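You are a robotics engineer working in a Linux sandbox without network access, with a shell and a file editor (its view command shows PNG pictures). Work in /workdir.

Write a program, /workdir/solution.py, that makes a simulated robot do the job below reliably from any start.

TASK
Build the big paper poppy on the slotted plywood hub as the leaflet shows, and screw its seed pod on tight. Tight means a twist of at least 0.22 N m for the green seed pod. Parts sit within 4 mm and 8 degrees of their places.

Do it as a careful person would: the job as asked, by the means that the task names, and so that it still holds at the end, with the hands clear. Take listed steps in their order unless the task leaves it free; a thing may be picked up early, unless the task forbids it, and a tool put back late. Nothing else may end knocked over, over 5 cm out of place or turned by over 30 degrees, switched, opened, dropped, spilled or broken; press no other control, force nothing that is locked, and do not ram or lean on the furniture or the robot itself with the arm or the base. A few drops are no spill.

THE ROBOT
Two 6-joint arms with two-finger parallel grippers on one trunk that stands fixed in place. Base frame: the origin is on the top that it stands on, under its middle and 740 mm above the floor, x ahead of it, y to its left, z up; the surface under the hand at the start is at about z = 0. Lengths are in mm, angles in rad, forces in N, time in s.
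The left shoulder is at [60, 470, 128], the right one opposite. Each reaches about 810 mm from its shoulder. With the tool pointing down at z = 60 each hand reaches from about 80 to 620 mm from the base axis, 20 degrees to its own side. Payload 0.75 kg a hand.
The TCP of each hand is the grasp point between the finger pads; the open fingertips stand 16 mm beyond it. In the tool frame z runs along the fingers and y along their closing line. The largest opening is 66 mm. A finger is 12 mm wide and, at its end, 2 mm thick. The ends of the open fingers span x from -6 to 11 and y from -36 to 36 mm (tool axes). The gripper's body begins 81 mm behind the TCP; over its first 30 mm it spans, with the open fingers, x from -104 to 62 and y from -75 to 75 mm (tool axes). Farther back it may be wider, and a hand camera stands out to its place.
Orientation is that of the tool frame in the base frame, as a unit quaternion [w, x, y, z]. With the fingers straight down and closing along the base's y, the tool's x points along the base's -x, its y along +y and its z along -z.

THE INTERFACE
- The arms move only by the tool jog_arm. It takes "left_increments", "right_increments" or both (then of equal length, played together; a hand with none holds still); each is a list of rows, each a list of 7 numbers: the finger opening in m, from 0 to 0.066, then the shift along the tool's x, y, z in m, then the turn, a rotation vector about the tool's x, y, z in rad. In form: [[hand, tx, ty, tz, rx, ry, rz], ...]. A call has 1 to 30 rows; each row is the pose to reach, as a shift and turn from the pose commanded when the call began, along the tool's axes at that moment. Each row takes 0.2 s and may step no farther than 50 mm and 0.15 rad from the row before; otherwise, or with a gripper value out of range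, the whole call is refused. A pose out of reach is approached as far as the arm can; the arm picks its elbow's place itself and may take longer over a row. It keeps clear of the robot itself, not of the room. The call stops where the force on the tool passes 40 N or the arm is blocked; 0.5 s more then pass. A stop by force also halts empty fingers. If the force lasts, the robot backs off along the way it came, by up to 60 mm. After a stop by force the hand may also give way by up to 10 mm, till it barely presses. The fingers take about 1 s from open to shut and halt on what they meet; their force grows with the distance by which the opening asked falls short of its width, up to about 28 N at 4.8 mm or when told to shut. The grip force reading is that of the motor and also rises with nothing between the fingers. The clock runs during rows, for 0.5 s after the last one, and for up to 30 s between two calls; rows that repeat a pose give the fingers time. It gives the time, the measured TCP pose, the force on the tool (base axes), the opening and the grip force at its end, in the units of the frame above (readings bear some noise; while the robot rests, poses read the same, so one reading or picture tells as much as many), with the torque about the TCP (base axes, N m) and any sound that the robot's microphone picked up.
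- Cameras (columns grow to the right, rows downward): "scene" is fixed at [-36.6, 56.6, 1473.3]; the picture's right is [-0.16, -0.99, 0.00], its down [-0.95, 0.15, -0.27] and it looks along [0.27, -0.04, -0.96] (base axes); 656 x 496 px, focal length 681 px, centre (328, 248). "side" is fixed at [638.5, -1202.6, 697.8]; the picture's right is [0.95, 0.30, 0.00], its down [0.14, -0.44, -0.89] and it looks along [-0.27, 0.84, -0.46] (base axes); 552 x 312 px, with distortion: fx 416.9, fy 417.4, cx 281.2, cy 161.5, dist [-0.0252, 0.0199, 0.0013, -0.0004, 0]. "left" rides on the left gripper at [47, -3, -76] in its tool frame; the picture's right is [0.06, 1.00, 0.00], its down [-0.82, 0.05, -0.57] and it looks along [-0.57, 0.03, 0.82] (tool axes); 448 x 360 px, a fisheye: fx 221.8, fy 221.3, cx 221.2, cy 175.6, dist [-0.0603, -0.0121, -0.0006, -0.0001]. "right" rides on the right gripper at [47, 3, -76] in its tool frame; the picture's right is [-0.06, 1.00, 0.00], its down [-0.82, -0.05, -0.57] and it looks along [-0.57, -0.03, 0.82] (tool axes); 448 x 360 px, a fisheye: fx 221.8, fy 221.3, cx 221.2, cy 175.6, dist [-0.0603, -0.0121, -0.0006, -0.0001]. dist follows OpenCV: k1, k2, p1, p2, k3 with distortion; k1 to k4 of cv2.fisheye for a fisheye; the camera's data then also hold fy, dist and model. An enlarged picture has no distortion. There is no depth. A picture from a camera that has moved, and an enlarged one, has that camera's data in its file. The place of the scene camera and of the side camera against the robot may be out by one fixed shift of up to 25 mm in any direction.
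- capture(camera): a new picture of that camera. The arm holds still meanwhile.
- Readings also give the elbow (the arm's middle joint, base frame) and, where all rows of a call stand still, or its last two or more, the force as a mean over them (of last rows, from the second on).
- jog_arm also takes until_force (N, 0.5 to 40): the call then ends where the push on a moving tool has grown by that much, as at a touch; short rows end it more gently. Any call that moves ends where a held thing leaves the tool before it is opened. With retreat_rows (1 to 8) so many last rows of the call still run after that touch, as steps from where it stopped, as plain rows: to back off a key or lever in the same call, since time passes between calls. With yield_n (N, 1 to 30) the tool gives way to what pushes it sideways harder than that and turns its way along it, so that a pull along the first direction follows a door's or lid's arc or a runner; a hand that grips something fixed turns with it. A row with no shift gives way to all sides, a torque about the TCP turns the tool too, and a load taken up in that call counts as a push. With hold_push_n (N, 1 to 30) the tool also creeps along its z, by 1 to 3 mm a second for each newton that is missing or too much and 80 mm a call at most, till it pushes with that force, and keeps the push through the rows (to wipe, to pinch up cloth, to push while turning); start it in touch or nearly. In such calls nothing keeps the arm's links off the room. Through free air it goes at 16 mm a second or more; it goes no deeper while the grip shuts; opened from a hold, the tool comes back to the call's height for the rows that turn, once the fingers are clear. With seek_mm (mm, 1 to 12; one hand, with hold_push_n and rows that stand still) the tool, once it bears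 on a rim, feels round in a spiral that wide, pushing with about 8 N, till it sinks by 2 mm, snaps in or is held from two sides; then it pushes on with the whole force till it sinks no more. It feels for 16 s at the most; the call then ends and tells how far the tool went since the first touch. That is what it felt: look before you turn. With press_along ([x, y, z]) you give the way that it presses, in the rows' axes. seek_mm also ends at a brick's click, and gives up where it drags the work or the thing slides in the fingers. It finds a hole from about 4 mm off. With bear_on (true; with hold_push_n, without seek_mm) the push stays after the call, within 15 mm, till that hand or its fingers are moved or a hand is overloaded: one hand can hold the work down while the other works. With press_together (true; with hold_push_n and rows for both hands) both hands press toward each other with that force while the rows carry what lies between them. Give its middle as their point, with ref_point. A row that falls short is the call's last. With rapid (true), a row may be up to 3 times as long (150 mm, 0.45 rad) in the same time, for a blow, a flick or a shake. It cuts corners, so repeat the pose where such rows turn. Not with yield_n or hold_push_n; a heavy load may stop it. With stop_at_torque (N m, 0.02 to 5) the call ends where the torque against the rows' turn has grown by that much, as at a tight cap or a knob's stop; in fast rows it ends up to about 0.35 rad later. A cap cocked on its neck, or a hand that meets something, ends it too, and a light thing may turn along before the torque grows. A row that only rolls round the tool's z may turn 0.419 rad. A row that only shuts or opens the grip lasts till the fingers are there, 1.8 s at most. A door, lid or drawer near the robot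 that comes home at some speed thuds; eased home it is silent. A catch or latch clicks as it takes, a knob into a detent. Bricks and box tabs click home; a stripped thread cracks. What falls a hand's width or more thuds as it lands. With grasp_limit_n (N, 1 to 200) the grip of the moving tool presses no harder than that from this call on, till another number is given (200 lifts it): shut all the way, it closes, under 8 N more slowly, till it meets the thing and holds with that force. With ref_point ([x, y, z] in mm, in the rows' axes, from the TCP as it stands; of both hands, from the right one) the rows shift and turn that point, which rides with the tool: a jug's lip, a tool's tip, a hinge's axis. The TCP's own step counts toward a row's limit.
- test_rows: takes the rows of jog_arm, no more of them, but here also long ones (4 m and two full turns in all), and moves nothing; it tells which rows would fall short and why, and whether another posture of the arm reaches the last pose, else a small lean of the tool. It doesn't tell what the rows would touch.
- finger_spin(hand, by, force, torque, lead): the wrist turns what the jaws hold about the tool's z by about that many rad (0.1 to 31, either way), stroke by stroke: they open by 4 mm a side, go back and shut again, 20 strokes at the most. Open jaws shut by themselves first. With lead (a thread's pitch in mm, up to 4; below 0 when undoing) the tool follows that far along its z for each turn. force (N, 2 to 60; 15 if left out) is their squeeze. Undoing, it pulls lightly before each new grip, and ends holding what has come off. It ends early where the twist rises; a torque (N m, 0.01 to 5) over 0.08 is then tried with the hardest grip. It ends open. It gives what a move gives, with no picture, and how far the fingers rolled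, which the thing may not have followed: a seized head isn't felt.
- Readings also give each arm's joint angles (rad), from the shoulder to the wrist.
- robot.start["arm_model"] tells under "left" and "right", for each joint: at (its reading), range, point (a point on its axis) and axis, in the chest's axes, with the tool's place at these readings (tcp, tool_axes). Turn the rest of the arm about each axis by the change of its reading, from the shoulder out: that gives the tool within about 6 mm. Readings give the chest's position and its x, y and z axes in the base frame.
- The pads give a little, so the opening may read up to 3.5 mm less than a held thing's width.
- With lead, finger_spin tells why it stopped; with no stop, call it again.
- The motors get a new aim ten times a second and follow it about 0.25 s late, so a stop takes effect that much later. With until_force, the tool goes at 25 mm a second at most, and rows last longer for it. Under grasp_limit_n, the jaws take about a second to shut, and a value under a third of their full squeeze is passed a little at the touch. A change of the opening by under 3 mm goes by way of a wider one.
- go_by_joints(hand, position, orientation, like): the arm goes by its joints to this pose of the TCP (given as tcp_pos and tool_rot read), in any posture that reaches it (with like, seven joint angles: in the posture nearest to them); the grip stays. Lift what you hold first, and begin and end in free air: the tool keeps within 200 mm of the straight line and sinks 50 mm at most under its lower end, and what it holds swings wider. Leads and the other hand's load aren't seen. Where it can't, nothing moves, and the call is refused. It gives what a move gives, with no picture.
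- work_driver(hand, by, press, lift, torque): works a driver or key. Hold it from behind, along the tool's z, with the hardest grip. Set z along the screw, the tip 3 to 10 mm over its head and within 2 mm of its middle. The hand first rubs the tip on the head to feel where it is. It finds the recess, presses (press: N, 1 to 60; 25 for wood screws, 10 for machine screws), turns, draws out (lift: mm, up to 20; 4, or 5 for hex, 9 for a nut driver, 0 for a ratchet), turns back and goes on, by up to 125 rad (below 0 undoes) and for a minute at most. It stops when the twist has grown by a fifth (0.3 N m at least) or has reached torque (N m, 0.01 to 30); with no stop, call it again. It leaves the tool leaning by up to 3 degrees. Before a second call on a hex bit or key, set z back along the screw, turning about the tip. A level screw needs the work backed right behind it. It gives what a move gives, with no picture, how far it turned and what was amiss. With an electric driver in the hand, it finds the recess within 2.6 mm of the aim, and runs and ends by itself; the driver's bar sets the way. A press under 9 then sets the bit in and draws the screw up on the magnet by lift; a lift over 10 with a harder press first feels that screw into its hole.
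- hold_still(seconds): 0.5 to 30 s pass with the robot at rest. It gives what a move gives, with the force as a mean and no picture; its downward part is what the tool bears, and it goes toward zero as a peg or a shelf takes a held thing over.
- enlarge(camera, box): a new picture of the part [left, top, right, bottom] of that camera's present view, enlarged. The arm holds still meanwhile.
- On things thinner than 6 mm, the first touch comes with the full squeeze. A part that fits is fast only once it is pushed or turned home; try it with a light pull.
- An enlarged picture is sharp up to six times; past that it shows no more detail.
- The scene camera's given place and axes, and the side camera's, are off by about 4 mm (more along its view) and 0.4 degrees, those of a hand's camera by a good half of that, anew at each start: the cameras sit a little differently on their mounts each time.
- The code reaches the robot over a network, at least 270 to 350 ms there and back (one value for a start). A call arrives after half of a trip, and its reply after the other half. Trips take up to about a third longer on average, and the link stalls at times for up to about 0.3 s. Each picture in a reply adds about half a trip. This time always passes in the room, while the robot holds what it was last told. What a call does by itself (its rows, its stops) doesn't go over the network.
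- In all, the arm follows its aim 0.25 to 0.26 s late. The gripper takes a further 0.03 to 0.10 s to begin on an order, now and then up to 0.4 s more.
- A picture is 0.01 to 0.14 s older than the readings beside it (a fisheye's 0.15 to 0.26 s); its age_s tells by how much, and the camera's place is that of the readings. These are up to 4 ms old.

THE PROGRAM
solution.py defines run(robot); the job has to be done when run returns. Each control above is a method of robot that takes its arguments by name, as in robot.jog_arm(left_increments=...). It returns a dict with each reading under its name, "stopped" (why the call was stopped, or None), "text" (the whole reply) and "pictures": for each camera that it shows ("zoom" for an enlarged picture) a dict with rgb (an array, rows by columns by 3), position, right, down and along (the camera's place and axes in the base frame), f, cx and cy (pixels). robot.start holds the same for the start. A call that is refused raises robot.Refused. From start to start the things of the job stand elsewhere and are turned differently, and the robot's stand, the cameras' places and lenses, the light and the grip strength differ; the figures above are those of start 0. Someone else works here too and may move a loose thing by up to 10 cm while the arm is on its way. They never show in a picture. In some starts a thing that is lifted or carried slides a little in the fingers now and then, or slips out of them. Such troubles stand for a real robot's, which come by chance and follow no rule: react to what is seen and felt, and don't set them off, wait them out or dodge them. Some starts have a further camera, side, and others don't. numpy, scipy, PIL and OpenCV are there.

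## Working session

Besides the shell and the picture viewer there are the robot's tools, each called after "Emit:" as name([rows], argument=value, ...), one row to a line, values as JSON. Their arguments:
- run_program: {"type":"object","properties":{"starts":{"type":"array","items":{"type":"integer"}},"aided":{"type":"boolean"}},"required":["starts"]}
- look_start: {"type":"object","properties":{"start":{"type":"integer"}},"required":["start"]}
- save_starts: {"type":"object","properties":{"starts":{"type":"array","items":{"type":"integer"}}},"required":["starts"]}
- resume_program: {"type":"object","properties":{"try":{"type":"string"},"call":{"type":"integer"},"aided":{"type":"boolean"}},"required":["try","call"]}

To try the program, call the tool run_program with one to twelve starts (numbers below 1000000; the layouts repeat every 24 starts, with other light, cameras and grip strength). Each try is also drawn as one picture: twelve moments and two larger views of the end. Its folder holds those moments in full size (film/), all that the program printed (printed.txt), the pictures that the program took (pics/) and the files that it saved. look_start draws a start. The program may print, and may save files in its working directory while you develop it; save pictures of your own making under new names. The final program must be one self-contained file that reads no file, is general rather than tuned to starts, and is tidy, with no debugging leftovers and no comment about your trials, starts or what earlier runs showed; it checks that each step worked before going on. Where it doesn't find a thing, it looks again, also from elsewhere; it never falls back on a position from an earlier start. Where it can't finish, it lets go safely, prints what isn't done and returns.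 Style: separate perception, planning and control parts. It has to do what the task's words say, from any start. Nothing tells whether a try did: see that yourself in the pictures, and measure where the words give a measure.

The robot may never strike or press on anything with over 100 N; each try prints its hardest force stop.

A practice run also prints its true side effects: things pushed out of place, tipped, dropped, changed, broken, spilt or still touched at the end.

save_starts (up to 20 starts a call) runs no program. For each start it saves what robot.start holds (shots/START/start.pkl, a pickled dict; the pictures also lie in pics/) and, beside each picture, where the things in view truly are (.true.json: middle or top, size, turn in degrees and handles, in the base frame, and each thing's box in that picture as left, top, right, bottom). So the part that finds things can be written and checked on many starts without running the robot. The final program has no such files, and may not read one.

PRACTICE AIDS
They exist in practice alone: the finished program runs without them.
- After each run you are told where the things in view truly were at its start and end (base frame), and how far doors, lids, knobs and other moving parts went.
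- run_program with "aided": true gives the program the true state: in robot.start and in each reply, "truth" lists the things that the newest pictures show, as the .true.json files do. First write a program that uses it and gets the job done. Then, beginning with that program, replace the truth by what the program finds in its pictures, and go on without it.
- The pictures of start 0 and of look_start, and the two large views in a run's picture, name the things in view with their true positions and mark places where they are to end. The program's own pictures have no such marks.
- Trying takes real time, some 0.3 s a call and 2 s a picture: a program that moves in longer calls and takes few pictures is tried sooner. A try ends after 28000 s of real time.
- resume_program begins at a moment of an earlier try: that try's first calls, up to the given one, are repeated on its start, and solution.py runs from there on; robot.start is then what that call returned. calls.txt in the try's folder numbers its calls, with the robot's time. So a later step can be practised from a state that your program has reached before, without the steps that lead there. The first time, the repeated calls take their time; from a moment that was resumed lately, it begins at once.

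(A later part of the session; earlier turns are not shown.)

```bash
cd /workdir/dev; cat src/40_control.py; cat build.sh; cat dbg.py | head -60; cat hooks.py | head -120
```

```text
# ======================================================================================
# Control: the arms and the cameras
# ======================================================================================

class Setback(Exception):
    """A step didn't work out; the job looks again and goes on from there."""


class Arm:
    """Moves one tool along true poses, against the friction and sag of its soft joints.

    A joint stands still while its lag (reading less command) is within band of centre. To move it,
    the command has to lead by band; the arm learns both from each move.
    """

    BAND = np.array([5.0, 13.0, 5.5, 1.5, 2.5, 5.0]) / 1000
    STILL = np.array([0.8, 1.2, 1.2, 1.5, 1.5, 3.0]) / 1000
    STIFFNESS = 255000.0  # N mm for each rad of lag
    ROW_SHIFT, ROW_TURN = 46.0, 0.14

    def __init__(self, robot, rig, side):
        self.robot, self.rig, self.side, self.kin = robot, rig, side, rig.arms[side]
        self.band, self.centre, self.sense = self.BAND.copy(), np.zeros(6), np.zeros(6)
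        self.opening, self.holding = WIDE_OPEN, None  # the opening asked for, and the width of what is held
        self.note(robot.start)
        self.command = self.angles.copy()

    def note(self, reply):
        self.reply = reply
        self.angles = self.rig.read_angles(self.side, reply)
        self.force = np.array(reply[self.side + "_ft_force"], float)
        self.moment = np.array(reply[self.side + "_moment"], float)
        self.gap = float(reply[self.side + "_opening"])

    @property
    def pose(self):
        return self.rig.tool(self.side, self.angles)

    def rows(self, commands):
        back = inverse(self.kin.forward(self.command))
        steps = [back @ self.kin.forward(command) for command in commands]
        return np.array([np.r_[self.opening / 1000, step[:3, 3] / 1000, turn_vector(step)] for step in steps])

    def subdivide(self, commands):
        """Put in further commands wherever two lie more than a row apart."""
        result, last = [], self.command
        for command in commands:
            count = 1
            while not self.fits_rows([last + (command - last) * k / count for k in range(count + 1)]):
                count += 1 + count // 8
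            result += [last + (command - last) * k / count for k in range(1, count + 1)]
            last = command
        return result

    def fits_rows(self, commands):
        poses = [self.kin.forward(command) for command in commands]
        return all(distance(a, b) < self.ROW_SHIFT and np.trace(a[:3, :3].T @ b[:3, :3]) > 1 + 2 * np.cos(self.ROW_TURN)
                   for a, b in zip(poses, poses[1:]))

    def jog(self, rows, **options):
        try:
            self.note(self.robot.jog_arm(**{self.side + "_increments": np.asarray(rows).tolist()}, **options))
        except self.robot.Refused as refusal:
            self.relax()
            raise Setback(f"the {self.side} arm refused a move: {refusal}") from refusal
        short = re.search(r"out of reach[^:]*: row (\d+)", self.reply["text"])
        if short:
            row = np.asarray(rows[int(short[1]) - 1])
            command = self.kin.backward(self.kin.forward(self.command) @ nudge(np.r_[row[4:], 1000 * row[1:4]]))
            self.kin.refused.append((command + self.centre, Planner.DARING[1]))
            self.relax()
            raise Setback(f"the {self.side} arm can't reach there")
        return self.reply["stopped"]

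    def may_pass(self, targets):
        """Ask the robot whether it would let the arm go through some readings, or hold it back from its body."""
        ends = [self.angles] + targets
        commands = [angles - self.centre for first, second in zip(ends, targets)
                    for angles in np.linspace(first, second, 5)[1:]]
        with contextlib.suppress(self.robot.Refused):
            reply = self.robot.test_rows(**{self.side + "_increments": self.rows(commands).tolist()})
            return "robot's body" not in reply["text"]
        return True

    def keeps_hold(self):
        return self.holding is not None and abs(self.gap - self.holding) < 4

    def send(self, commands, **options):
        """Play joint commands as rows, in as few calls as may be."""
        commands = self.subdivide(commands)
        while commands:
            rows = self.rows(commands[:30])
            fine = np.linalg.norm(np.diff(rows[:, 4:], axis=0), axis=1) < 0.149
            count = len(rows) if fine.all() else int(fine.argmin()) + 1
            stopped = self.jog(rows[:count], **options)
            if stopped:
                self.relax()
                raise Setback(f"the {self.side} arm stopped: {stopped}")
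            self.command, commands = commands[count - 1], commands[count:]
        if self.holding is not None and not self.keeps_hold():
            raise Setback(f"something has slipped in the {self.side} hand")

    def follow(self, targets, learn=True, **options):
        """Lead the joints through the given readings."""
        before, earlier_sense = self.angles, self.sense
        place, commands = before.copy(), []
        for target in targets:
            moves = np.abs(target - place) > self.STILL
            sense = np.sign(target - place) * moves
            place = np.where(moves, target, place)
            commands.append(place - self.centre + sense * self.band)
        self.send(commands, **options)
        if not learn:
            self.sense = np.zeros(6)
            return
        lag = self.angles - self.command
        short = (targets[-1] - self.angles) * sense
        reverses = (sense * earlier_sense < 0) & (np.abs(targets[-1] - before) < 0.06)
        self.band = np.clip(self.band + 0.2 * short * reverses, 0.6 * self.BAND, 1.6 * self.BAND)
        trust = np.clip(np.abs(targets[-1] - before)[:3].max() / 0.1, 0.4, 1.0)
        found = np.where(sense != 0, lag + sense * self.band, np.clip(self.centre, lag - self.band, lag + self.band))
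        self.centre = self.centre + trust * (found - self.centre)
        self.sense = np.where(sense != 0, sense, earlier_sense)

    def glide(self, goal, step=25.0, **options):
        """Move the tool along a straight line, step mm a row."""
        way = difference(self.pose, goal)
        count = int(max(np.linalg.norm(way[3:]) / step, np.linalg.norm(way[:3]) / 0.12)) + 1
        poses = [self.pose @ nudge(way * k / count) for k in range(1, count + 1)]
        self.follow([self.rig.angles_for(self.side, pose) for pose in poses], **options)

    def rise(self, height, step=10.0):
        self.glide(shift(z=height) @ self.pose, step)

    def touch_down(self, depth):
        """Go straight down until the tool or its load meets something, by depth mm at the most."""
        with contextlib.suppress(Setback):
            self.glide(shift(z=-depth) @ self.pose, 5, learn=False, until_force=6)

    def downward(self, tool):
        """How the readings change for each mm that the tool sinks."""
        return (self.rig.angles_for(self.side, shift(z=-10) @ tool) - self.rig.angles_for(self.side, tool)) / 10

    def close_in(self, goal, point, within, tries=5):
        """Come down onto a pose until a point of the tool is within so many mm sideways of its aim.

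        Each try takes the same run-up, so that friction does the same each time and can be allowed for,
        and leaves every joint ready to go on sinking.
        """
        target, down = self.rig.angles_for(self.side, goal), self.downward(goal)
        sense = np.where(down < 0, -1.0, 1.0)
        run_up = 9 * down + 0.005 * sense
        for _ in range(tries):
            aim = target - self.centre + sense * self.band
            start = aim - run_up - 2 * sense * self.band
            self.send([start] * 2 + [aim - run_up * share for share in (0.9, 0.55, 0.25, 0.0)])
            self.centre = self.centre + 0.8 * (self.angles - target)
            miss = carry(goal, point) - carry(self.pose, point)
            if np.linalg.norm(miss[:2]) < within and abs(miss[2]) < 1.5:
                break
        self.sense = sense

    def sink(self, depth, step=3.0):
        """Go on down from where close_in ended."""
        pose, here = self.pose, self.rig.angles_for(self.side, self.pose)
        count = int(depth / step) + 1
        self.send([self.command + self.rig.angles_for(self.side, shift(z=-depth * k / count) @ pose) - here
                   for k in range(1, count + 1)])

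    def levers(self):
        """The torque on each joint, in N mm, for each newton that the tool presses down with."""
        outward = np.array([np.cos(self.angles[0]), np.sin(self.angles[0]), 0])
        shoulder, elbow, wrist = ((self.pose[:3, 3] - joint) @ outward for joint in self.kin.joints_at(self.angles))
        return np.array([0, shoulder, elbow, 0, wrist, 0])

    def bear_down(self, force):
        """Press straight down on what the tool rests on, with about that many newtons."""
        levers = self.levers()
        lead = self.band * np.sign(levers) * (np.abs(levers) > 20) + force * levers / self.STIFFNESS
        self.send([self.angles - self.centre + lead * share for share in (0.5, 0.8, 1.0)])

    def seek(self, width, force):
        """Let the tool feel for a hole below it."""
        self.jog([[self.opening / 1000] + [0.0] * 6] * 3, hold_push_n=force, seek_mm=width,
                 press_along=(-self.pose[2, :3]).tolist())
        self.relax()

    def roll(self, angle, rate=0.4, pitch=0.0, **options):
        """Turn about the tool's own z, rate rad a row, following a thread; tells whether the turn was cut short."""
        count, sink = int(abs(angle) / rate) + 1, pitch * angle / (2 * np.pi)
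        stopped = self.jog([[self.opening / 1000, 0, 0, sink * share / 1000, 0, 0, angle * share]
                            for share in np.arange(1, count + 1) / count], **options)
        self.command = self.command + self.downward(self.pose) * sink + (0, 0, 0, 0, 0, angle)
        return bool(stopped)

    def grip(self, opening):
        """Open or shut the fingers, with the arm bearing on nothing."""
        rows = 1 if opening == 0 else 2 + int(abs(opening - self.gap) / 14)
        self.opening, self.holding = float(opening), None
        self.send([self.angles - self.centre] * rows)

    def seize(self, width):
        """Shut the fingers; tells whether they have met something of about that width."""
        self.grip(0)
        self.holding = self.gap if abs(self.gap - width) < min(4, width / 4) else None
        return self.keeps_hold()

    def relax(self):
        """Take the present posture as the command, after the robot has moved or stopped by itself."""
        self.command, self.sense = self.angles - self.centre, np.zeros(6)
        self.resync()

    def resync(self):
        """Tell the robot the command outright, so that both agree on it."""
        pose = self.kin.forward(self.command)
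        x, y, z, w = Rotation.from_matrix(pose[:3, :3]).as_quat().tolist()
        try:
            self.note(self.robot.go_by_joints(hand=self.side, position=pose[:3, 3].tolist(), orientation=[w, x, y, z],
                                              like=list(self.reply[self.side + "_joint angles"])))
        except self.robot.Refused:
            self.command = self.angles.copy()


class Eyes:
    """Takes pictures and turns them into views."""

    def __init__(self, robot, rig):
        self.robot, self.rig = robot, rig

    def whole(self, camera):
        return self.rig.view(camera, self.robot.capture(camera=camera)["pictures"][camera])

    def close_up(self, camera, point, radius, tool=None):
        """A view of the ball of that radius round a point, enlarged if that shows more."""
        lens = self.rig.view(camera, self.robot.start["pictures"][camera])
        if tool is not None:
            lens.pose = tool @ self.rig.mount(camera)
        half = radius * lens.scale(point)
        if half < 0.45 * lens.size.min():
            middle = np.clip(lens.project(point), half, lens.size - half)
            box = np.r_[middle - half, middle + half].round(1).tolist()
            zoom = self.robot.enlarge(camera=camera, box=box)["pictures"]["zoom"]
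            if zoom["f"] > lens.focal[0]:
                return self.rig.view(camera, zoom)
        return self.whole(camera)

    def from_hand(self, arm, point=None, radius=None):
        """A view from an arm's camera, enlarged round a point if one is given, with the fingers marked off."""
        view = self.whole(arm.side) if point is None else self.close_up(arm.side, point, radius, arm.pose)
        for sign in (1, -1):
            view.cover(carry(view.tool, finger_hull(arm.gap, sign)[:8]), margin=1.2)
            carriage = block((-24, arm.gap / 2 + 5, -72), (24, arm.gap / 2 + 45, -42), 12) * (1, sign, 1)
            view.cover(carry(view.tool, carriage), margin=0.5)
        return view
#!/bin/bash
# build.sh [extra files...]  -> ../solution.py
cd /workdir/dev; cat src/*.py "$@" > ../solution.py; python3 -m py_compile ../solution.py && wc -l ../solution.py; date

# ---------------------------------------------------------------- dev-only hooks
import pickle, time, os
from PIL import Image
np.set_printoptions(precision=2, suppress=True, linewidth=200)
_N = [0]
def draw(view, name, items=()):
    k = 2 if view.size[0] < 500 else 1
    im = np.clip(view.rgb, 0, 255).astype('u1').copy()
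    edge = cv2.morphologyEx(view.covered, cv2.MORPH_GRADIENT, np.ones((2, 2))) > 0
    im[edge] = (0, 120, 255)
    im = cv2.resize(im, None, fx=k, fy=k, interpolation=cv2.INTER_CUBIC)
    for outline, pose, col in items:
        m = outline(carry(inverse(pose), view.pose[:3, 3])); u = view.project(carry(pose, m.points))
        for p in ((u[view.shows(u)] + .5) * k - .5): cv2.circle(im, (int(p[0] * 8), int(p[1] * 8)), 10, col, -1, cv2.LINE_AA, 3)
    Image.fromarray(im).save(f'{name}.jpg', quality=88)
def P(pose):
    return '[%.1f %.1f %.1f | yaw %.1f tilt %.1f]' % (*pose[:3, 3], heading(pose) / DEG, tilt(pose) / DEG)
def D(d): return '(%.1f %.1f %.1f deg, %.2f %.2f %.2f mm)' % (*(d[:3] / DEG), *d[3:])
def truth_things(reply):
    t = reply.get('truth'); return (t['things'] if isinstance(t, dict) else t) if t else []
def truth_pose(t):
    n = t['name']; c = np.array(t['centre']); yaw = t['yaw'] * DEG
    if 'petal' in n and 'board' not in n:
        off = (52.5, 0, 28.5) if 'large' in n else (42.5, 0, 44.5)
        return frame(rot_z(yaw) @ rot_y(t['tilt'] * DEG), c) @ shift(*(-np.array(off)))
    return frame(rot_z(yaw), c - (0, 0, t['size'][2] / 2))
CH_COL=np.array([(90,90,120),(60,150,140),(240,230,200),(200,0,40),(255,60,0),(255,150,0),(0,0,0),(120,255,0),(130,90,30)],'u1')
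def chart_image(material,chart,items):
    im=CH_COL[material].copy()
    for fig,pose in items:
        for p in chart.polygons(fig,pose): cv2.polylines(im,[p],True,(255,0,255),1,shift=3)
    return np.ascontiguousarray(im.transpose(1,0,2)[::-1,::-1])


# ---------------------------------------------------------------- dev-only tracing
import traceback
_B=[None];_K=[0];_VIEWS=[]
def clock():
    return max(a.reply.get('clock',0) for a in _B[0].arms.values()) if _B[0] else 0
def fmt(x):
    if isinstance(x,Fit): return 'sh%.2f/%d'%(x.share,x.count)
    if isinstance(x,np.ndarray): return P(x) if x.shape==(4,4) else D(x) if x.shape==(6,) else str(x.round(1))
    if isinstance(x,(float,np.floating)): return '%.2f'%x
    return str(x)
_LOG=[]
def log(*a):
    with open('log.txt','a') as f: f.write('%4d '%clock()+' '.join(map(fmt,a))+'\n')
_TRUTH=[[]]
class Spy:
    def __init__(s,r,start=None): s._r=r;s.start=start or r.start;s.Refused=r.Refused;s.n=0
    def __getattr__(s,n):
        f=getattr(s._r,n)
        def g(**k):
            r=f(**k);s.n+=1
            if r.get('truth'): _TRUTH[0]=truth_things(r)
            extra=[l for l in r.get('text','').split('\n') if l and not l.startswith(('left_','right_','chest','clock','stops so far')) and 'joints allow' not in l and (not r.get('stopped') or r['stopped'] not in l)]
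            if n in('jog_arm','go_by_joints') and (r.get('stopped') or extra): log('   robot:',str(r.get('stopped'))[:130],' / '.join(extra)[:260])
            return r
        return g
def nearest_truth(kind,pose):
    c=[truth_pose(t) for t in _TRUTH[0] if kind in t['name'] and 'board' not in t['name']]
    if not c: return ''
    b=min(c,key=lambda q:distance(q,pose));return 'T'+P(b)
_refine=refine
_Q=[False]
def refine(view,outline,pose,doubt,reach):
    if _Q[0]: return _refine(view,outline,pose,doubt,reach)
    f=_refine(view,outline,pose,doubt,reach);_K[0]+=1;who=sys._getframe(1).f_code.co_name;who2=sys._getframe(2).f_code.co_name
    name='f%03d_%s'%(_K[0],who2 if who.startswith(('fit_petal','fit_supp')) else who)
    draw(view,name,[(outline,pose,(0,255,255)),(outline,f.pose,(255,0,255))]);log('   ',name,f,P(f.pose),'d',difference(pose,f.pose));return f
import sys
def wrap_method(cls,name,after=None,before=None):
    f=getattr(cls,name)
    def g(self,*a,**k):
        if before: before(self,*a,**k)
        r=f(self,*a,**k)
        if after: after(self,r,*a,**k)
        return r
    setattr(cls,name,g)
def mv(m): return 'None' if m is None else '%s %s %s %s->%s %s cost %.1f lean %.0f'%(m.action,m.side,m.part.kind,P(m.part.pose),m.place,P(m.goal),m.cost,np.degrees(np.arccos(-m.grasp.tool[2,2])))
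wrap_method(Planner,'adopting',lambda s,r,p:log('PLAN',mv(r)))
wrap_method(Builder,'is_allowed',lambda s,r,m:r or log('  not allowed'))
wrap_method(Planner,'next_move',lambda s,r:log('PLAN',mv(r)))
wrap_method(Planner,'onward',lambda s,r,m,g:log('  onward',None if r is None else (r.place,r.goal[:2,3].round()),'grip',difference(inverse(m.grasp.tool),g)))
wrap_method(Builder,'inspect',lambda s,r,a,p,*x:log('  inspected',P(p.pose),nearest_truth(p.kind,p.pose)))
wrap_method(Builder,'measure_seat',lambda s,r,a:log('  offset',r,'kin',s.offset(a)))
wrap_method(Builder,'measure_grip',lambda s,r,a:log('  grip',r,difference(inverse(s.move.grasp.tool),s.grip),nearest_truth(s.move.part.kind,a.pose@s.grip),P(a.pose@s.grip)))
wrap_method(Builder,'measure_pod',lambda s,r,a,h:log('  pod height',r,P(s.world.hub.pose),nearest_truth('pod',a.pose)))
wrap_method(Arm,'roll',lambda s,r,a,*x,**k:log('  roll',a,x,k,'stopped',r,'j6',s.angles[5],'Mz',s.moment[2],s.force,'z',s.pose[2,3]) if k or abs(a)<.3 else 0)
_sl=sight_loose
def dump(name,*things):
    class Pk(pickle.Pickler):
        def persistent_id(s,o): return o.__name__ if isinstance(o,type) and globals().get(o.__name__) is o and o.__name__ not in('Counter','Rotation') else None
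    with open(name,'wb') as f: Pk(f).dump(things)
def sight_loose(view,world,part):
    v=copy.copy(view);v.rgb=v.rgb.astype(np.float16);_K[0]+=1;dump('loose%03d.pkl'%_K[0],v,world,part,_TRUTH[0])
    return _sl(view,world,part)
_sh=sight_held
def sight_held(view,kind,grip,roughly):
    v=copy.copy(view);v.rgb=v.rgb.astype(np.float16);dump('held%03d.pkl'%_K[0],v,kind,grip,roughly,_TRUTH[0])
    _Q[0]=True;r=_sh(view,kind,grip,roughly);_Q[0]=False;_K[0]+=1
    draw(view,'f%03d_held'%_K[0],[(OUTLINES[kind],view.tool@grip,(0,255,255))]+([(OUTLINES[kind],view.tool@r,(255,0,255))] if r is not None else []))
    log('    f%03d_held'%_K[0],None if r is None else difference(grip,r));return r
_sf=sight_fitted
def sight_fitted(view,world,place,*a):
    r=_sf(view,world,place,*a);h=world.hub.pose@RESTING[place][1]
    if not a: log('  confirm',place,None if r is None else difference(h,r),nearest_truth(RESTING[place][0],h))
    return r
wrap_method(Builder,'let_go',lambda s,r,a:0,lambda s,a:log('  let go',s.offset(a) if s.move.place is not None else '',a.force))
wrap_method(Arm,'grip',lambda s,r,o:log('  gap',s.gap,s.reply[s.side+'_gripper_force']) if o==0 else 0)
wrap_method(Rig,'calibrate',lambda s,r,h:log('CAL',r[0],r[1],*[(s.joint_errors[x]/DEG).round(1).tolist() for x in SIDES],nearest_truth('hub',r[0])))
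def _held(s,tag): 
    b=_B[0];log('  '+tag,b.offset(s) if b.grip is not None and b.move.place is not None else s.pose[:3,3],s.force)
for _n in('sink','seek','bear_down'): wrap_method(Arm,_n,lambda s,r,*a,_n=_n,**k:_held(s,_n))
_ci=Arm.close_in
def close_in(self,goal,point,within,tries=5):
    ms=[];send=self.send
    def spy(c): send(c);ms.append((carry(self.pose,point)-carry(goal,point)).round(1).tolist())
    self.send=spy
    try: _ci(self,goal,point,within,tries)
    finally: del self.send
    log('  close_in',*ms)
Arm.close_in=close_in
_S=[0]
def _rev(s,r,view):
    _S[0]+=1
    if s.missing():
        v=copy.copy(view);v.rgb=v.rgb.astype(np.float16);dump('survey%03d.pkl'%_S[0],v,s,_TRUTH[0])
    c=Chart(view,World.LOW,World.HIGH);parts=[s.hub]*(s.hub is not None)+s.loose
    items=[(s.figure(p),p.pose) for p in parts]+[(board_figure(b.half),b.pose) for b in s.boards]+([([Patch(leaflet_face(),'card',True)],s.leaflet)] if s.leaflet is not None else [])
    Image.fromarray(chart_image(c.material,c,items)).save('s%02d.png'%_S[0]);log('SURVEY',_S[0],'missing',s.missing(),'hub',s.hub.pose if s.hub else None,*[p.kind[0]+str(p.pose[:3,3].round().astype(int)) for p in s.loose][:3])
wrap_method(World,'review',_rev)
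def snapshot(b):
    robot=b.robot;holders=[b,b.eyes,*b.arms.values()]
    for h in holders: h.robot=None
    rep={s:a.reply for s,a in b.arms.items()}
    for a in b.arms.values(): a.reply={k:v for k,v in a.reply.items() if k!='pictures'}
    def plainify(o):
        if isinstance(o,(Builder,Rig,World,Planner,Eyes,Arm,Kinematics,Part,Board)): return None
    import io
    class Pk(pickle.Pickler):
        def persistent_id(s,o): return o.__name__ if isinstance(o,type) and globals().get(o.__name__) is o and o.__name__ not in('Counter','Rotation') else None
    try:
        with open('state%04d.pkl'%(robot.n+_N0[0]),'wb') as f: Pk(f).dump((b,robot.start))
    except Exception as e: log('snapshot failed',e)
    for h in holders: h.robot=robot
    log('STEP call',robot.n+_N0[0],'fitted',sorted(map(str,b.world.fitted)))
def restore(path):
    class Up(pickle.Unpickler):
        def persistent_load(s,n): return globals()[n]
    return Up(open(path,'rb')).load()
_N0=[0]
```

```bash
cd /workdir/dev; sed -n 120,200p hooks.py; cat lg.sh; cat lib.py | head -40; ./build.sh dbg.py hooks.py
```

```text
_N0=[0]
_SB=[0];_T0=[0];LIMIT=1900
def _limit(b):
    _SB[0]+=1
    if _SB[0]>=7 and not RESUME or _SB[0]>=8: b.recover_limit=True
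wrap_method(Builder,'recover',lambda s,r:_limit(s))
def _before(b):
    snapshot(b)
    if getattr(b,'recover_limit',0) and not RESUME or clock()-_T0[0]>(900 if RESUME else LIMIT): raise RuntimeError('dev limit')
wrap_method(Builder,'step',None,_before)
_print=print
def print(*a): _print('%d'%clock(),*a);log('PRINT',*a)
RESUME=None
def run(robot):
    try:
        if RESUME:
            def off(f):
                b=restore(f)[0];return abs(max(a.reply.get('clock',0) for a in b.arms.values())-robot.start['clock'])
            path=min(RESUME,key=off)
            b,start=restore(path);spy=Spy(robot,start);_N0[0]=int(path[-8:-4]);_B[0]=b;_T0[0]=clock()
            w=b.world
            if not hasattr(b.rig,'biases'): b.rig.biases={x:np.eye(4) for x in SIDES}
            if not hasattr(w,'phantoms'):
                w.phantoms=[]
                for a in b.arms.values(): a.kin.refused=[]
            if not hasattr(w,'table'): w.table=w.LOW+w.PITCH*cv2.convexHull(cv2.findNonZero(w.ground.astype(np.uint8)))[:,0]
            if not hasattr(b.planner,'shifts'):
                b.planner.shifts=Counter()
                for a in b.arms.values(): a.kin.refused=[]
            for h in [b,b.eyes,*b.arms.values()]: h.robot=spy
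            b.work()
        else:
            b=Builder(Spy(robot));_B[0]=b;b.build()
        print(b.report())
        if b.tight: preload(b)
    except Exception:
        print(traceback.format_exc()[-700:] if 'dev limit' not in traceback.format_exc()[-40:] else 'dev limit')

_follow=Arm.follow
def follow(self,targets,*a,**k):
    if len(targets)==4 and sys._getframe(1).f_code.co_name=='tip_out':
        for t in targets:
            _follow(self,[t]);self.robot.capture(camera=self.side);log('  tip',self.angles,self.gap,self.force,self.moment)
    else: _follow(self,targets,*a,**k)
Arm.follow=follow
_screw=Builder.screw
def screw(self):
    if NO_SCREW: raise RuntimeError('dev limit')
    _screw(self)
Builder.screw=screw
NO_SCREW=bool(RESUME)
_step=Builder.step
def step(self):
    try: _step(self)
    except (Setback,RuntimeError): raise
    except Exception: log('TRACE',traceback.format_exc()[-900:]);_print(traceback.format_exc()[-500:]);raise
Builder.step=step

def preload(b):
    arm=b.nearest_arm(b.world.hub);b.robot.hold_still(seconds=20)
    def ang():
        b.measure_pod(arm,0);t=[truth_pose(x) for x in _TRUTH[0] if 'pod' in x['name']][0]
        return np.degrees(heading(b.world.hub.pose)-heading(t))
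    b.find_flower(arm);arm.opening=48.;b.hover(arm,b.over_pod(arm,POD_TRAVEL));b.measure_pod(arm,0)
    b.come_down(arm,b.over_pod(arm,0),POD_TOP-4,(0,0,8));arm.roll(1.3);arm.relax();a=[ang()];mz=[]
    arm.seize(32);arm.bear_down(12)
    for k in range(5): arm.roll(-0.06,0.03);mz.append(round(float(arm.moment[2]),2))
    arm.roll(-0.9,0.1);mz.append(round(float(arm.moment[2]),2));arm.relax();arm.grip(48);a.append(ang())
    arm.close_in(b.over_pod(arm,0),(0,0,8),0.8,4);b.stroke(arm,0);arm.grip(48);a.append(ang())
    print('PRELOAD undo',mz,'undone %.0f'%np.degrees(wrap((a[0]-a[1])*DEG)),'beyond seat stop %.1f'%np.degrees(wrap((a[0]-a[2])*DEG)))
    arm.rise(HOVER+10,8)
#!/bin/bash
# lg.sh run from to [all]
f=/workdir/runs/$1/log.txt
sed -E 's/(left|right) joints allow a turn about the tool.s z of: \[[^]]*\]( \/ )?//g; s/stops so far: [0-9]+, the hardest at [0-9]+ N( \/ )?//' $f | grep -vE "robot: None *$" | awk -v a=${2:-0} -v b=${3:-99999} '$1>=a && $1<=b' | { if [ -n "$4" ]; then cat; else grep -v " f[0-9][0-9][0-9]_"; fi; } | cut -c1-200
import glob
for _f in sorted(glob.glob('/workdir/dev/src/*.py'))+['/workdir/dev/dbg.py']:
    exec(compile(open(_f).read(),_f,'exec'))
import json
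def restore(path):
    class Up(pickle.Unpickler):
        def persistent_load(s,n): return globals()[n]
    r=Up(open(path,'rb')).load()
    for w in r:
        w=getattr(w,'world',w)
        if isinstance(w,World) and not hasattr(w,'table'): w.table=w.LOW+w.PITCH*cv2.convexHull(cv2.findNonZero(w.ground.astype(np.uint8)))[:,0]
    return r
def load_pic(path):
    p=json.load(open(path[:-4]+'.json'));p['rgb']=np.array(Image.open(path).convert('RGB'));return p
def reglare(v):
    v.rgb=v.rgb.astype(np.float32);v.glare=0.975*max(np.percentile(v.rgb[...,0],99.5),205*v.glare/248)
2997 ../solution.py
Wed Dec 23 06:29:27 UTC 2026
```

Emit:
run_program(starts=[206,230,254])

```text
start 206: the program ran to its end; ended at 1455 s after 738 calls; force stops 3, the hardest at 47 N; side effects: none; picture: runs/049_start206/film.png
truly, at the start (base frame, mm): slotted plywood hub middle [300.0, -50.0, 30.0], turned -90.0 degrees; large red petal middle [250.0, 394.0, 8.0], turned 84.0 degrees; large red petal middle [408.0, 357.0, 8.0], turned -1.0 degrees; large red petal middle [217.0, 214.0, 36.0], turned 79.0 degrees; large red petal middle [385.0, 180.0, 36.0], turned 79.0 degrees; small orange petal middle [69.0, -198.0, 9.0], turned 24.0 degrees; small orange petal middle [481.0, -63.0, 9.0], turned 61.0 degrees; small orange petal middle [213.0, -400.0, 12.0], turned -30.0 degrees; small orange petal middle [464.0, -338.0, 9.0], turned -23.0 degrees; black stamen ring middle [177.0, -37.0, 6.0], turned -10.0 degrees; green seed pod middle [410.0, 33.0, 15.0], turned 74.0 degrees; large petal board middle [305.0, 215.0, 14.0], turned -101.0 degrees; small petal board middle [304.0, -304.0, 14.0], turned -90.0 degrees; leaflet middle [663.0, -78.0, 133.0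], turned -89.0 degrees
truly, at the end (base frame, mm): slotted plywood hub middle [255.0, -38.0, 30.0], turned -120.0 degrees; large red petal middle [202.0, -130.0, 30.0], turned -120.0 degrees; large red petal middle [308.0, 54.0, 30.0], turned 60.0 degrees; large red petal middle [163.0, 14.0, 30.0], turned 150.0 degrees; large red petal middle [347.0, -91.0, 30.0], turned -30.0 degrees; small orange petal middle [186.0, -56.0, 49.0], turned -165.0 degrees; small orange petal middle [237.0, 31.0, 49.0], turned 105.0 degrees; small orange petal middle [324.0, -20.0, 49.0], turned 15.0 degrees; small orange petal middle [273.0, -107.0, 49.0], turned -75.0 degrees; black stamen ring middle [255.0, -39.0, 44.0], turned 136.0 degrees; green seed pod middle [255.0, -38.0, 65.0], turned -152.0 degrees; small petal board middle [311.0, -279.0, 14.0], turned -97.0 degrees; large petal board middle [304.0, 217.0, 14.0], turned -102.0 degrees; leaflet middle [663.0, -78.0, 133.0], turned -89.0 degrees
713 Setback: something has slipped in the right hand.
786 Setback: the right arm stopped: stopped in row 5 (right hand): the force on the tool passed its limit at 47 N (the readings are from after the stop); the commanded pose is now the measured one.
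895 Setback: the right arm stopped: stopped in row 6 (right hand): the force on the tool passed its limit at 41 N (the readings are from after the stop); the commanded pose is now the measured one.
1404 The poppy is built, and its seed pod has borne a twist of 0.47 N m.
1454 Traceback (most recent call last):
  File "solution.py", line 2961, in run
    if b.tight: preload(b)
                ~~~~~~~^^^
  File "solution.py", line 2991, in preload
    b.come_down(arm,b.over_pod(arm,0),POD_TOP-4,(0,0,8));arm.roll(1.3);arm.relax();a=[ang()];mz=[]
                                                                                      ~~~^^
  File "solution.py", line 2988, in ang
    b.measure_pod(arm,0);t=[truth_pose(x) for x in _TRUTH[0] if 'pod' in x['name']][0]
                           ~~~~~~~~~~~~~~~~~~~~~~~~~~~~~~~~~~~~~~~~~~~~~~~~~~~~~~~~^^^
IndexError: list index out of range

start 230: the program ran to its end; ended at 1533 s after 792 calls; force stops 4, the hardest at 44 N; side effects: none; picture: runs/049_start230/film.png
truly, at the start (base frame, mm): slotted plywood hub middle [300.0, -50.0, 30.0], turned -90.0 degrees; large red petal middle [250.0, 394.0, 8.0], turned 84.0 degrees; large red petal middle [408.0, 357.0, 8.0], turned -1.0 degrees; large red petal middle [217.0, 214.0, 36.0], turned 79.0 degrees; large red petal middle [385.0, 180.0, 36.0], turned 79.0 degrees; small orange petal middle [69.0, -198.0, 9.0], turned 24.0 degrees; small orange petal middle [481.0, -63.0, 9.0], turned 61.0 degrees; small orange petal middle [213.0, -400.0, 12.0], turned -30.0 degrees; small orange petal middle [464.0, -338.0, 9.0], turned -23.0 degrees; black stamen ring middle [177.0, -37.0, 6.0], turned -10.0 degrees; green seed pod middle [410.0,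 33.0, 15.0], turned 74.0 degrees; large petal board middle [305.0, 215.0, 14.0], turned -101.0 degrees; small petal board middle [304.0, -304.0, 14.0], turned -90.0 degrees; leaflet middle [663.0, -78.0, 133.0], turned -89.0 degrees
truly, at the end (base frame, mm): slotted plywood hub middle [247.0, -32.0, 30.0], turned -91.0 degrees; large red petal middle [244.0, -138.0, 30.0], turned -91.0 degrees; large red petal middle [353.0, -35.0, 30.0], turned -1.0 degrees; large red petal middle [249.0, 73.0, 30.0], turned 89.0 degrees; large red petal middle [141.0, -30.0, 30.0], turned 179.0 degrees; small orange petal middle [195.0, -82.0, 49.0], turned -136.0 degrees; small orange petal middle [198.0, 20.0, 49.0], turned 134.0 degrees; small orange petal middle [299.0, 16.0, 49.0], turned 43.0 degrees; small orange petal middle [296.0, -84.0, 49.0], turned -46.0 degrees; black stamen ring middle [248.0, -33.0, 44.0], turned 164.0 degrees; green seed pod middle [247.0, -32.0, 65.0], turned -124.0 degrees; small petal board middle [305.0, -266.0, 14.0], turned -101.0 degrees; large petal board middle [302.0, 218.0, 14.0], turned -101.0 degrees; leaflet middle [663.0, -78.0, 133.0], turned -89.0 degrees
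44 Setback: the views of the hub disagree.
728 Setback: something has slipped in the right hand.
769 Setback: something has slipped in the right hand.
829 Setback: the right arm stopped: stopped in row 6 (right hand): the force on the tool passed its limit at 42 N (the readings are from after the stop); the commanded pose is now the measured one.
926 Setback: the right arm stopped: stopped in row 6 (right hand): the force on the tool passed its limit at 42 N (the readings are from after the stop); the commanded pose is now the measured one.
1490 The poppy is built, and its seed pod has borne a twist of 0.39 N m.
1532 Traceback (most recent call last):
  File "solution.py", line 2961, in run
    if b.tight: preload(b)
                ~~~~~~~^^^
  File "solution.py", line 2991, in preload
    b.come_down(arm,b.over_pod(arm,0),POD_TOP-4,(0,0,8));arm.roll(1.3);arm.relax();a=[ang()];mz=[]
                                                                                      ~~~^^
  File "solution.py", line 2988, in ang
    b.measure_pod(arm,0);t=[truth_pose(x) for x in _TRUTH[0] if 'pod' in x['name']][0]
                           ~~~~~~~~~~~~~~~~~~~~~~~~~~~~~~~~~~~~~~~~~~~~~~~~~~~~~~~~^^^
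IndexError: list index out of range

start 254: the program ran to its end; ended at 1330 s after 680 calls; force stops 1, the hardest at 45 N; side effects: none; picture: runs/049_start254/film.png
truly, at the start (base frame, mm): slotted plywood hub middle [300.0, -50.0, 30.0], turned -90.0 degrees; large red petal middle [250.0, 394.0, 8.0], turned 84.0 degrees; large red petal middle [408.0, 357.0, 8.0], turned -1.0 degrees; large red petal middle [217.0, 214.0, 36.0], turned 79.0 degrees; large red petal middle [385.0, 180.0, 36.0], turned 79.0 degrees; small orange petal middle [69.0, -198.0, 9.0], turned 24.0 degrees; small orange petal middle [481.0, -63.0, 9.0], turned 61.0 degrees; small orange petal middle [213.0, -400.0, 12.0], turned -30.0 degrees; small orange petal middle [464.0, -338.0, 9.0], turned -23.0 degrees; black stamen ring middle [177.0, -37.0, 6.0], turned -10.0 degrees; green seed pod middle [410.0, 33.0, 15.0], turned 74.0 degrees; large petal board middle [305.0, 215.0, 14.0], turned -101.0 degrees; small petal board middle [304.0, -304.0, 14.0], turned -90.0 degrees; leaflet middle [663.0, -78.0, 133.0], turned -89.0 degrees
truly, at the end (base frame, mm): slotted plywood hub middle [252.0, -43.0, 30.0], turned -107.0 degrees; large red petal middle [221.0, -144.0, 30.0], turned -107.0 degrees; large red petal middle [283.0, 59.0, 30.0], turned 73.0 degrees; large red petal middle [353.0, -73.0, 30.0], turned -17.0 degrees; large red petal middle [151.0, -12.0, 30.0], turned 163.0 degrees; small orange petal middle [189.0, -76.0, 49.0], turned -152.0 degrees; small orange petal middle [285.0, -106.0, 49.0], turned -62.0 degrees; small orange petal middle [315.0, -9.0, 49.0], turned 28.0 degrees; small orange petal middle [219.0, 20.0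, 49.0], turned 118.0 degrees; black stamen ring middle [253.0, -43.0, 44.0], turned 150.0 degrees; green seed pod middle [252.0, -43.0, 65.0], turned -135.0 degrees; small petal board middle [311.0, -279.0, 14.0], turned -97.0 degrees; large petal board middle [301.0, 220.0, 14.0], turned -102.0 degrees; leaflet middle [663.0, -78.0, 133.0], turned -89.0 degrees
683 Setback: something has slipped in the right hand.
772 Setback: the right arm stopped: stopped in row 4 (right hand): the force on the tool passed its limit at 45 N (the readings are from after the stop); the commanded pose is now the measured one.
1284 The poppy is built, and its seed pod has borne a twist of 0.33 N m.
1329 Traceback (most recent call last):
  File "solution.py", line 2961, in run
    if b.tight: preload(b)
                ~~~~~~~^^^
  File "solution.py", line 2991, in preload
    b.come_down(arm,b.over_pod(arm,0),POD_TOP-4,(0,0,8));arm.roll(1.3);arm.relax();a=[ang()];mz=[]
                                                                                      ~~~^^
  File "solution.py", line 2988, in ang
    b.measure_pod(arm,0);t=[truth_pose(x) for x in _TRUTH[0] if 'pod' in x['name']][0]
                           ~~~~~~~~~~~~~~~~~~~~~~~~~~~~~~~~~~~~~~~~~~~~~~~~~~~~~~~~^^^
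IndexError: list index out of range
```

```bash
cd /workdir/dev; cp final_048.py ../solution.py; ./lg.sh 049_start254 640 860; echo ------; ./lg.sh 049_start230 680 960 | grep -v close_in
```

```text
 642   bear_down [ 0.4 -0.3  0.1] [-0.8 -0.4 13.9]
 642   let go [ 0.4 -0.3  0.1] [-0.8 -0.4 13.9]
 645   confirm 7 (-0.2 -0.1 -0.2 deg, 0.07 -0.64 1.17 mm) 
 645 STEP call 355 fitted ['0', '2', '3', '4', '5', '6', '7']
 654 SURVEY 12 missing [] hub [256.4 -27.7 0.1 | yaw -30.5 tilt 0.0] s[ 173 -359    4] r[ 77 148   0] p[414  36   0]
 654 PLAN shift right small [172.5 -359.5 3.9 | yaw -54.0 tilt 41.0]->None [136.0 -221.1 3.9 | yaw 160.0 tilt 41.0] cost 7.2 lean 28
 665   inspected [177.4 -351.4 6.0 | yaw -30.4 tilt 46.4] 
 665 PLAN shift right small [177.4 -351.4 6.0 | yaw -30.4 tilt 46.4]->None [31.3 -248.1 3.9 | yaw 80.0 tilt 41.0] cost 8.4 lean 35
 679   close_in [0.0, -0.3, -2.4] [0.6, -0.0, 0.4]
 680   sink [ 184.2 -370.    35.2] [ 0.6 -0.6  1.8]
 681   gap 19.20 25.50
 683 PRINT Setback: something has slipped in the right hand.
 683    robot: stopped in row 10 (right hand): the force on the tool changed by as much as was asked; the commanded pose now lies on the row's li 
 691 STEP call 377 fitted ['0', '2', '3', '4', '5', '6', '7']
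 701 SURVEY 13 missing [] hub [256.4 -27.7 0.1 | yaw -30.5 tilt 0.0] r[ 77 148   0] p[414  36   0] s[ 164 -365    4]
 701 PLAN shift right small [164.0 -364.7 3.9 | yaw -30.0 tilt 41.0]->None [136.0 -221.1 3.9 | yaw 160.0 tilt 41.0] cost 3.8 lean 4
 712   inspected [169.3 -353.1 5.9 | yaw -11.4 tilt 46.4] 
 712 PLAN shift right small [169.3 -353.1 5.9 | yaw -11.4 tilt 46.4]->None [136.0 -221.1 3.9 | yaw 160.0 tilt 41.0] cost 7.8 lean 20
 729   close_in [0.2, 0.0, -0.5]
 730   sink [ 187.5 -373.1   32.6] [ 0.6 -0.4  1.3]
 731   gap 16.60 26.20
 740   grip True (0.2 -28.3 0.9 deg, 16.75 0.46 3.64 mm)  [121.8 -221.1 32.4 | yaw 160.4 tilt 13.2]
 740   onward None grip (0.2 -28.3 0.9 deg, 16.75 0.46 3.64 mm)
 770   close_in [-0.6, -0.1, 2.2] [0.2, 0.5, 2.0]
 770    robot: stopped in row 4 (right hand): the force on the tool passed its limit at 45 N (the readings are from after the stop); the commande 
 772 PRINT Setback: the right arm stopped: stopped in row 4 (right hand): the force on the tool passed its limit at 45 N (the readings are from after the stop); the commanded pose is now the measured 
 790   grip True (0.3 -25.8 1.4 deg, 15.68 1.41 0.01 mm)  [166.0 -349.0 45.2 | yaw -10.0 tilt 48.0]
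 790   onward None grip (0.3 -25.8 1.4 deg, 15.68 1.41 0.01 mm)
 812   close_in [0.4, -0.1, -1.7] [-0.3, -0.0, 0.3]
 814   sink [ 189.6 -375.6   36. ] [-5.9 -2.6 26.4]
 814   let go  [-5.9 -2.6 26.4]
 821 STEP call 421 fitted ['0', '2', '3', '4', '5', '6', '7']
 826 SURVEY 14 missing [] hub [256.4 -27.7 0.1 | yaw -30.5 tilt 0.0] r[ 77 148   0] p[414  36   0] s[ 162 -367    4]
 826 PLAN fit right small [161.6 -367.1 3.9 | yaw -15.0 tilt 41.0]->1 [283.5 -20.7 4.1 | yaw 14.5 tilt 0.0] cost 2.0 lean 12
 831   inspected [164.1 -357.2 4.7 | yaw 6.3 tilt 45.5] 
 831 PLAN shift right small [164.1 -357.2 4.7 | yaw 6.3 tilt 45.5]->None [136.0 -221.1 3.9 | yaw 160.0 tilt 41.0] cost 7.3 lean 20
 842   close_in [-0.9, 0.5, 1.2]
 844   sink [ 186.5 -371.8   32.7] [ 0.6 -0.2  1.5]
 845   gap 15.40 25.80
 853   grip True (-16.8 -3.6 0.1 deg, 1.77 -8.25 -0.81 mm)  [140.0 -215.1 43.7 | yaw 160.5 tilt 40.0]
 853   onward (None, array([ 136., -221.])) grip (-16.8 -3.6 0.1 deg, 1.77 -8.25 -0.81 mm)
 858   close_in [-0.7, -0.5, 0.1]
 860   sink [ 107.2 -211.9   32.2] [0.1 0.3 1.3]
 860   let go  [0.1 0.3 1.3]
------
 682   offset [ 0.6 -0.1 18.4] kin [ 0.7  0.4 19.1]
 685   sink [1.  0.7 8.7] [0.1 0.1 1.5]
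 687   bear_down [ 0.8  0.6 -0.1] [ 0.  -0.7 12.5]
 687   let go [ 0.8  0.6 -0.1] [ 0.  -0.7 12.5]
 691   confirm 3 (-0.1 0.7 0.6 deg, -0.05 0.09 1.59 mm) 
 691 STEP call 380 fitted ['0', '2', '3', '4', '5', '6', '7']
 702 SURVEY 13 missing [] hub [255.0 -24.4 0.3 | yaw -17.6 tilt 0.0] s[ 172 -357    4] r[ 97 148   0] p[416  36   0]
 702 PLAN shift right small [171.8 -356.7 3.9 | yaw -51.0 tilt 41.0]->None [490.1 -86.6 3.9 | yaw -100.0 tilt 41.0] cost 7.0 lean 28
 706   inspected [179.1 -351.0 4.8 | yaw -30.9 tilt 45.7] 
 706 PLAN shift right small [179.1 -351.0 4.8 | yaw -30.9 tilt 45.7]->None [523.1 -223.5 3.9 | yaw 120.0 tilt 41.0] cost 8.3 lean 35
 725   sink [ 182.1 -371.4   33.5] [1.1 0.  1.2]
 726   gap 19.90 25.30
 728 PRINT Setback: something has slipped in the right hand.
 728    robot: stopped in row 11 (right hand): the force on the tool changed by as much as was asked; the commanded pose now lies on the row's li 
 736 STEP call 401 fitted ['0', '2', '3', '4', '5', '6', '7']
 746 SURVEY 14 missing [] hub [255.0 -24.4 0.3 | yaw -17.6 tilt 0.0] r[ 97 148   0] p[416  36   0] s[ 163 -363    4]
 746 PLAN shift right small [162.9 -363.4 3.9 | yaw -33.0 tilt 41.0]->None [490.1 -86.6 3.9 | yaw -100.0 tilt 41.0] cost 6.8 lean 28
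 751   inspected [167.6 -356.0 4.2 | yaw -12.3 tilt 45.7] 
 751 PLAN shift right small [167.6 -356.0 4.2 | yaw -12.3 tilt 45.7]->None [45.1 -219.2 3.9 | yaw -40.0 tilt 41.0] cost 8.2 lean 40
 765   sink [ 181.7 -373.8   32.9] [ 1.3 -0.7  1.2]
 767   gap 20.30 25.20
 769 PRINT Setback: something has slipped in the right hand.
 769    robot: stopped in row 10 (right hand): the force on the tool changed by as much as was asked; the commanded pose now lies on the row's li 
 777 STEP call 422 fitted ['0', '2', '3', '4', '5', '6', '7']
 781 SURVEY 15 missing [] hub [255.0 -24.4 0.3 | yaw -17.6 tilt 0.0] r[ 97 148   0] p[416  36   0] s[ 154 -367    4]
 781 PLAN fit right small [154.4 -367.1 3.9 | yaw -15.0 tilt 41.0]->1 [279.9 -11.5 4.3 | yaw 27.4 tilt 0.0] cost 2.5 lean 12
 787   inspected [157.5 -357.2 3.7 | yaw 2.3 tilt 45.0] 
 787 PLAN shift right small [157.5 -357.2 3.7 | yaw 2.3 tilt 45.0]->None [490.1 -86.6 3.9 | yaw -100.0 tilt 41.0] cost 7.4 lean 20
 799   sink [ 178.3 -372.7   32.8] [ 0.1 -0.2  2.3]
 801   gap 15.80 25.00
 806   grip True (0.6 -28.6 1.5 deg, 18.05 0.71 3.38 mm)  [484.7 -103.0 30.3 | yaw -99.3 tilt 12.0]
 806   onward None grip (0.6 -28.6 1.5 deg, 18.05 0.71 3.38 mm)
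 825    robot: stopped in row 6 (right hand): the force on the tool passed its limit at 42 N (the readings are from after the stop); the commande 
 829 PRINT Setback: the right arm stopped: stopped in row 6 (right hand): the force on the tool passed its limit at 42 N (the readings are from after the stop); the commanded pose is now the measured 
 844   grip True (0.6 -26.7 1.5 deg, 17.06 1.56 2.32 mm)  [156.1 -358.0 44.1 | yaw 2.8 tilt 46.6]
 844   onward None grip (0.6 -26.7 1.5 deg, 17.06 1.56 2.32 mm)
 863    robot: stopped in row 6 (right hand): the force on the tool passed its limit at 44 N (the readings are from after the stop); the commande 
 866    robot: stopped in row 2 (right hand): the force on the tool changed by as much as was asked; the commanded pose now lies on the row's lin 
 872 STEP call 459 fitted ['0', '2', '3', '4', '5', '6', '7']
 878 SURVEY 16 missing [] hub [255.0 -24.4 0.3 | yaw -17.6 tilt 0.0] r[ 97 148   0] p[416  36   0] s[ 150 -369    4]
 878 PLAN fit right small [149.7 -369.0 3.9 | yaw -3.0 tilt 41.0]->1 [279.9 -11.5 4.3 | yaw 27.4 tilt 0.0] cost 2.4 lean 12
 884   inspected [152.6 -360.8 3.3 | yaw 13.2 tilt 45.1] 
 884 PLAN shift right small [152.6 -360.8 3.3 | yaw 13.2 tilt 45.1]->None [56.2 -302.2 3.9 | yaw 60.0 tilt 41.0] cost 8.0 lean 20
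 897   sink [ 176.1 -372.    32.2] [ 0.7 -0.3  2.2]
 898   gap 15.60 25.20
 903   grip True (-0.0 -28.0 1.1 deg, 17.81 -0.15 2.63 mm)  [62.6 -288.5 38.1 | yaw 60.3 tilt 13.3]
 903   onward None grip (-0.0 -28.0 1.1 deg, 17.81 -0.15 2.63 mm)
 923    robot: stopped in row 6 (right hand): the force on the tool passed its limit at 42 N (the readings are from after the stop); the commande 
 926 PRINT Setback: the right arm stopped: stopped in row 6 (right hand): the force on the tool passed its limit at 42 N (the readings are from after the stop); the commanded pose is now the measured 
 943   grip True (0.7 -26.2 1.2 deg, 16.24 1.27 0.55 mm)  [149.1 -361.0 45.5 | yaw 13.7 tilt 47.2]
 943   onward None grip (0.7 -26.2 1.2 deg, 16.24 1.27 0.55 mm)
```

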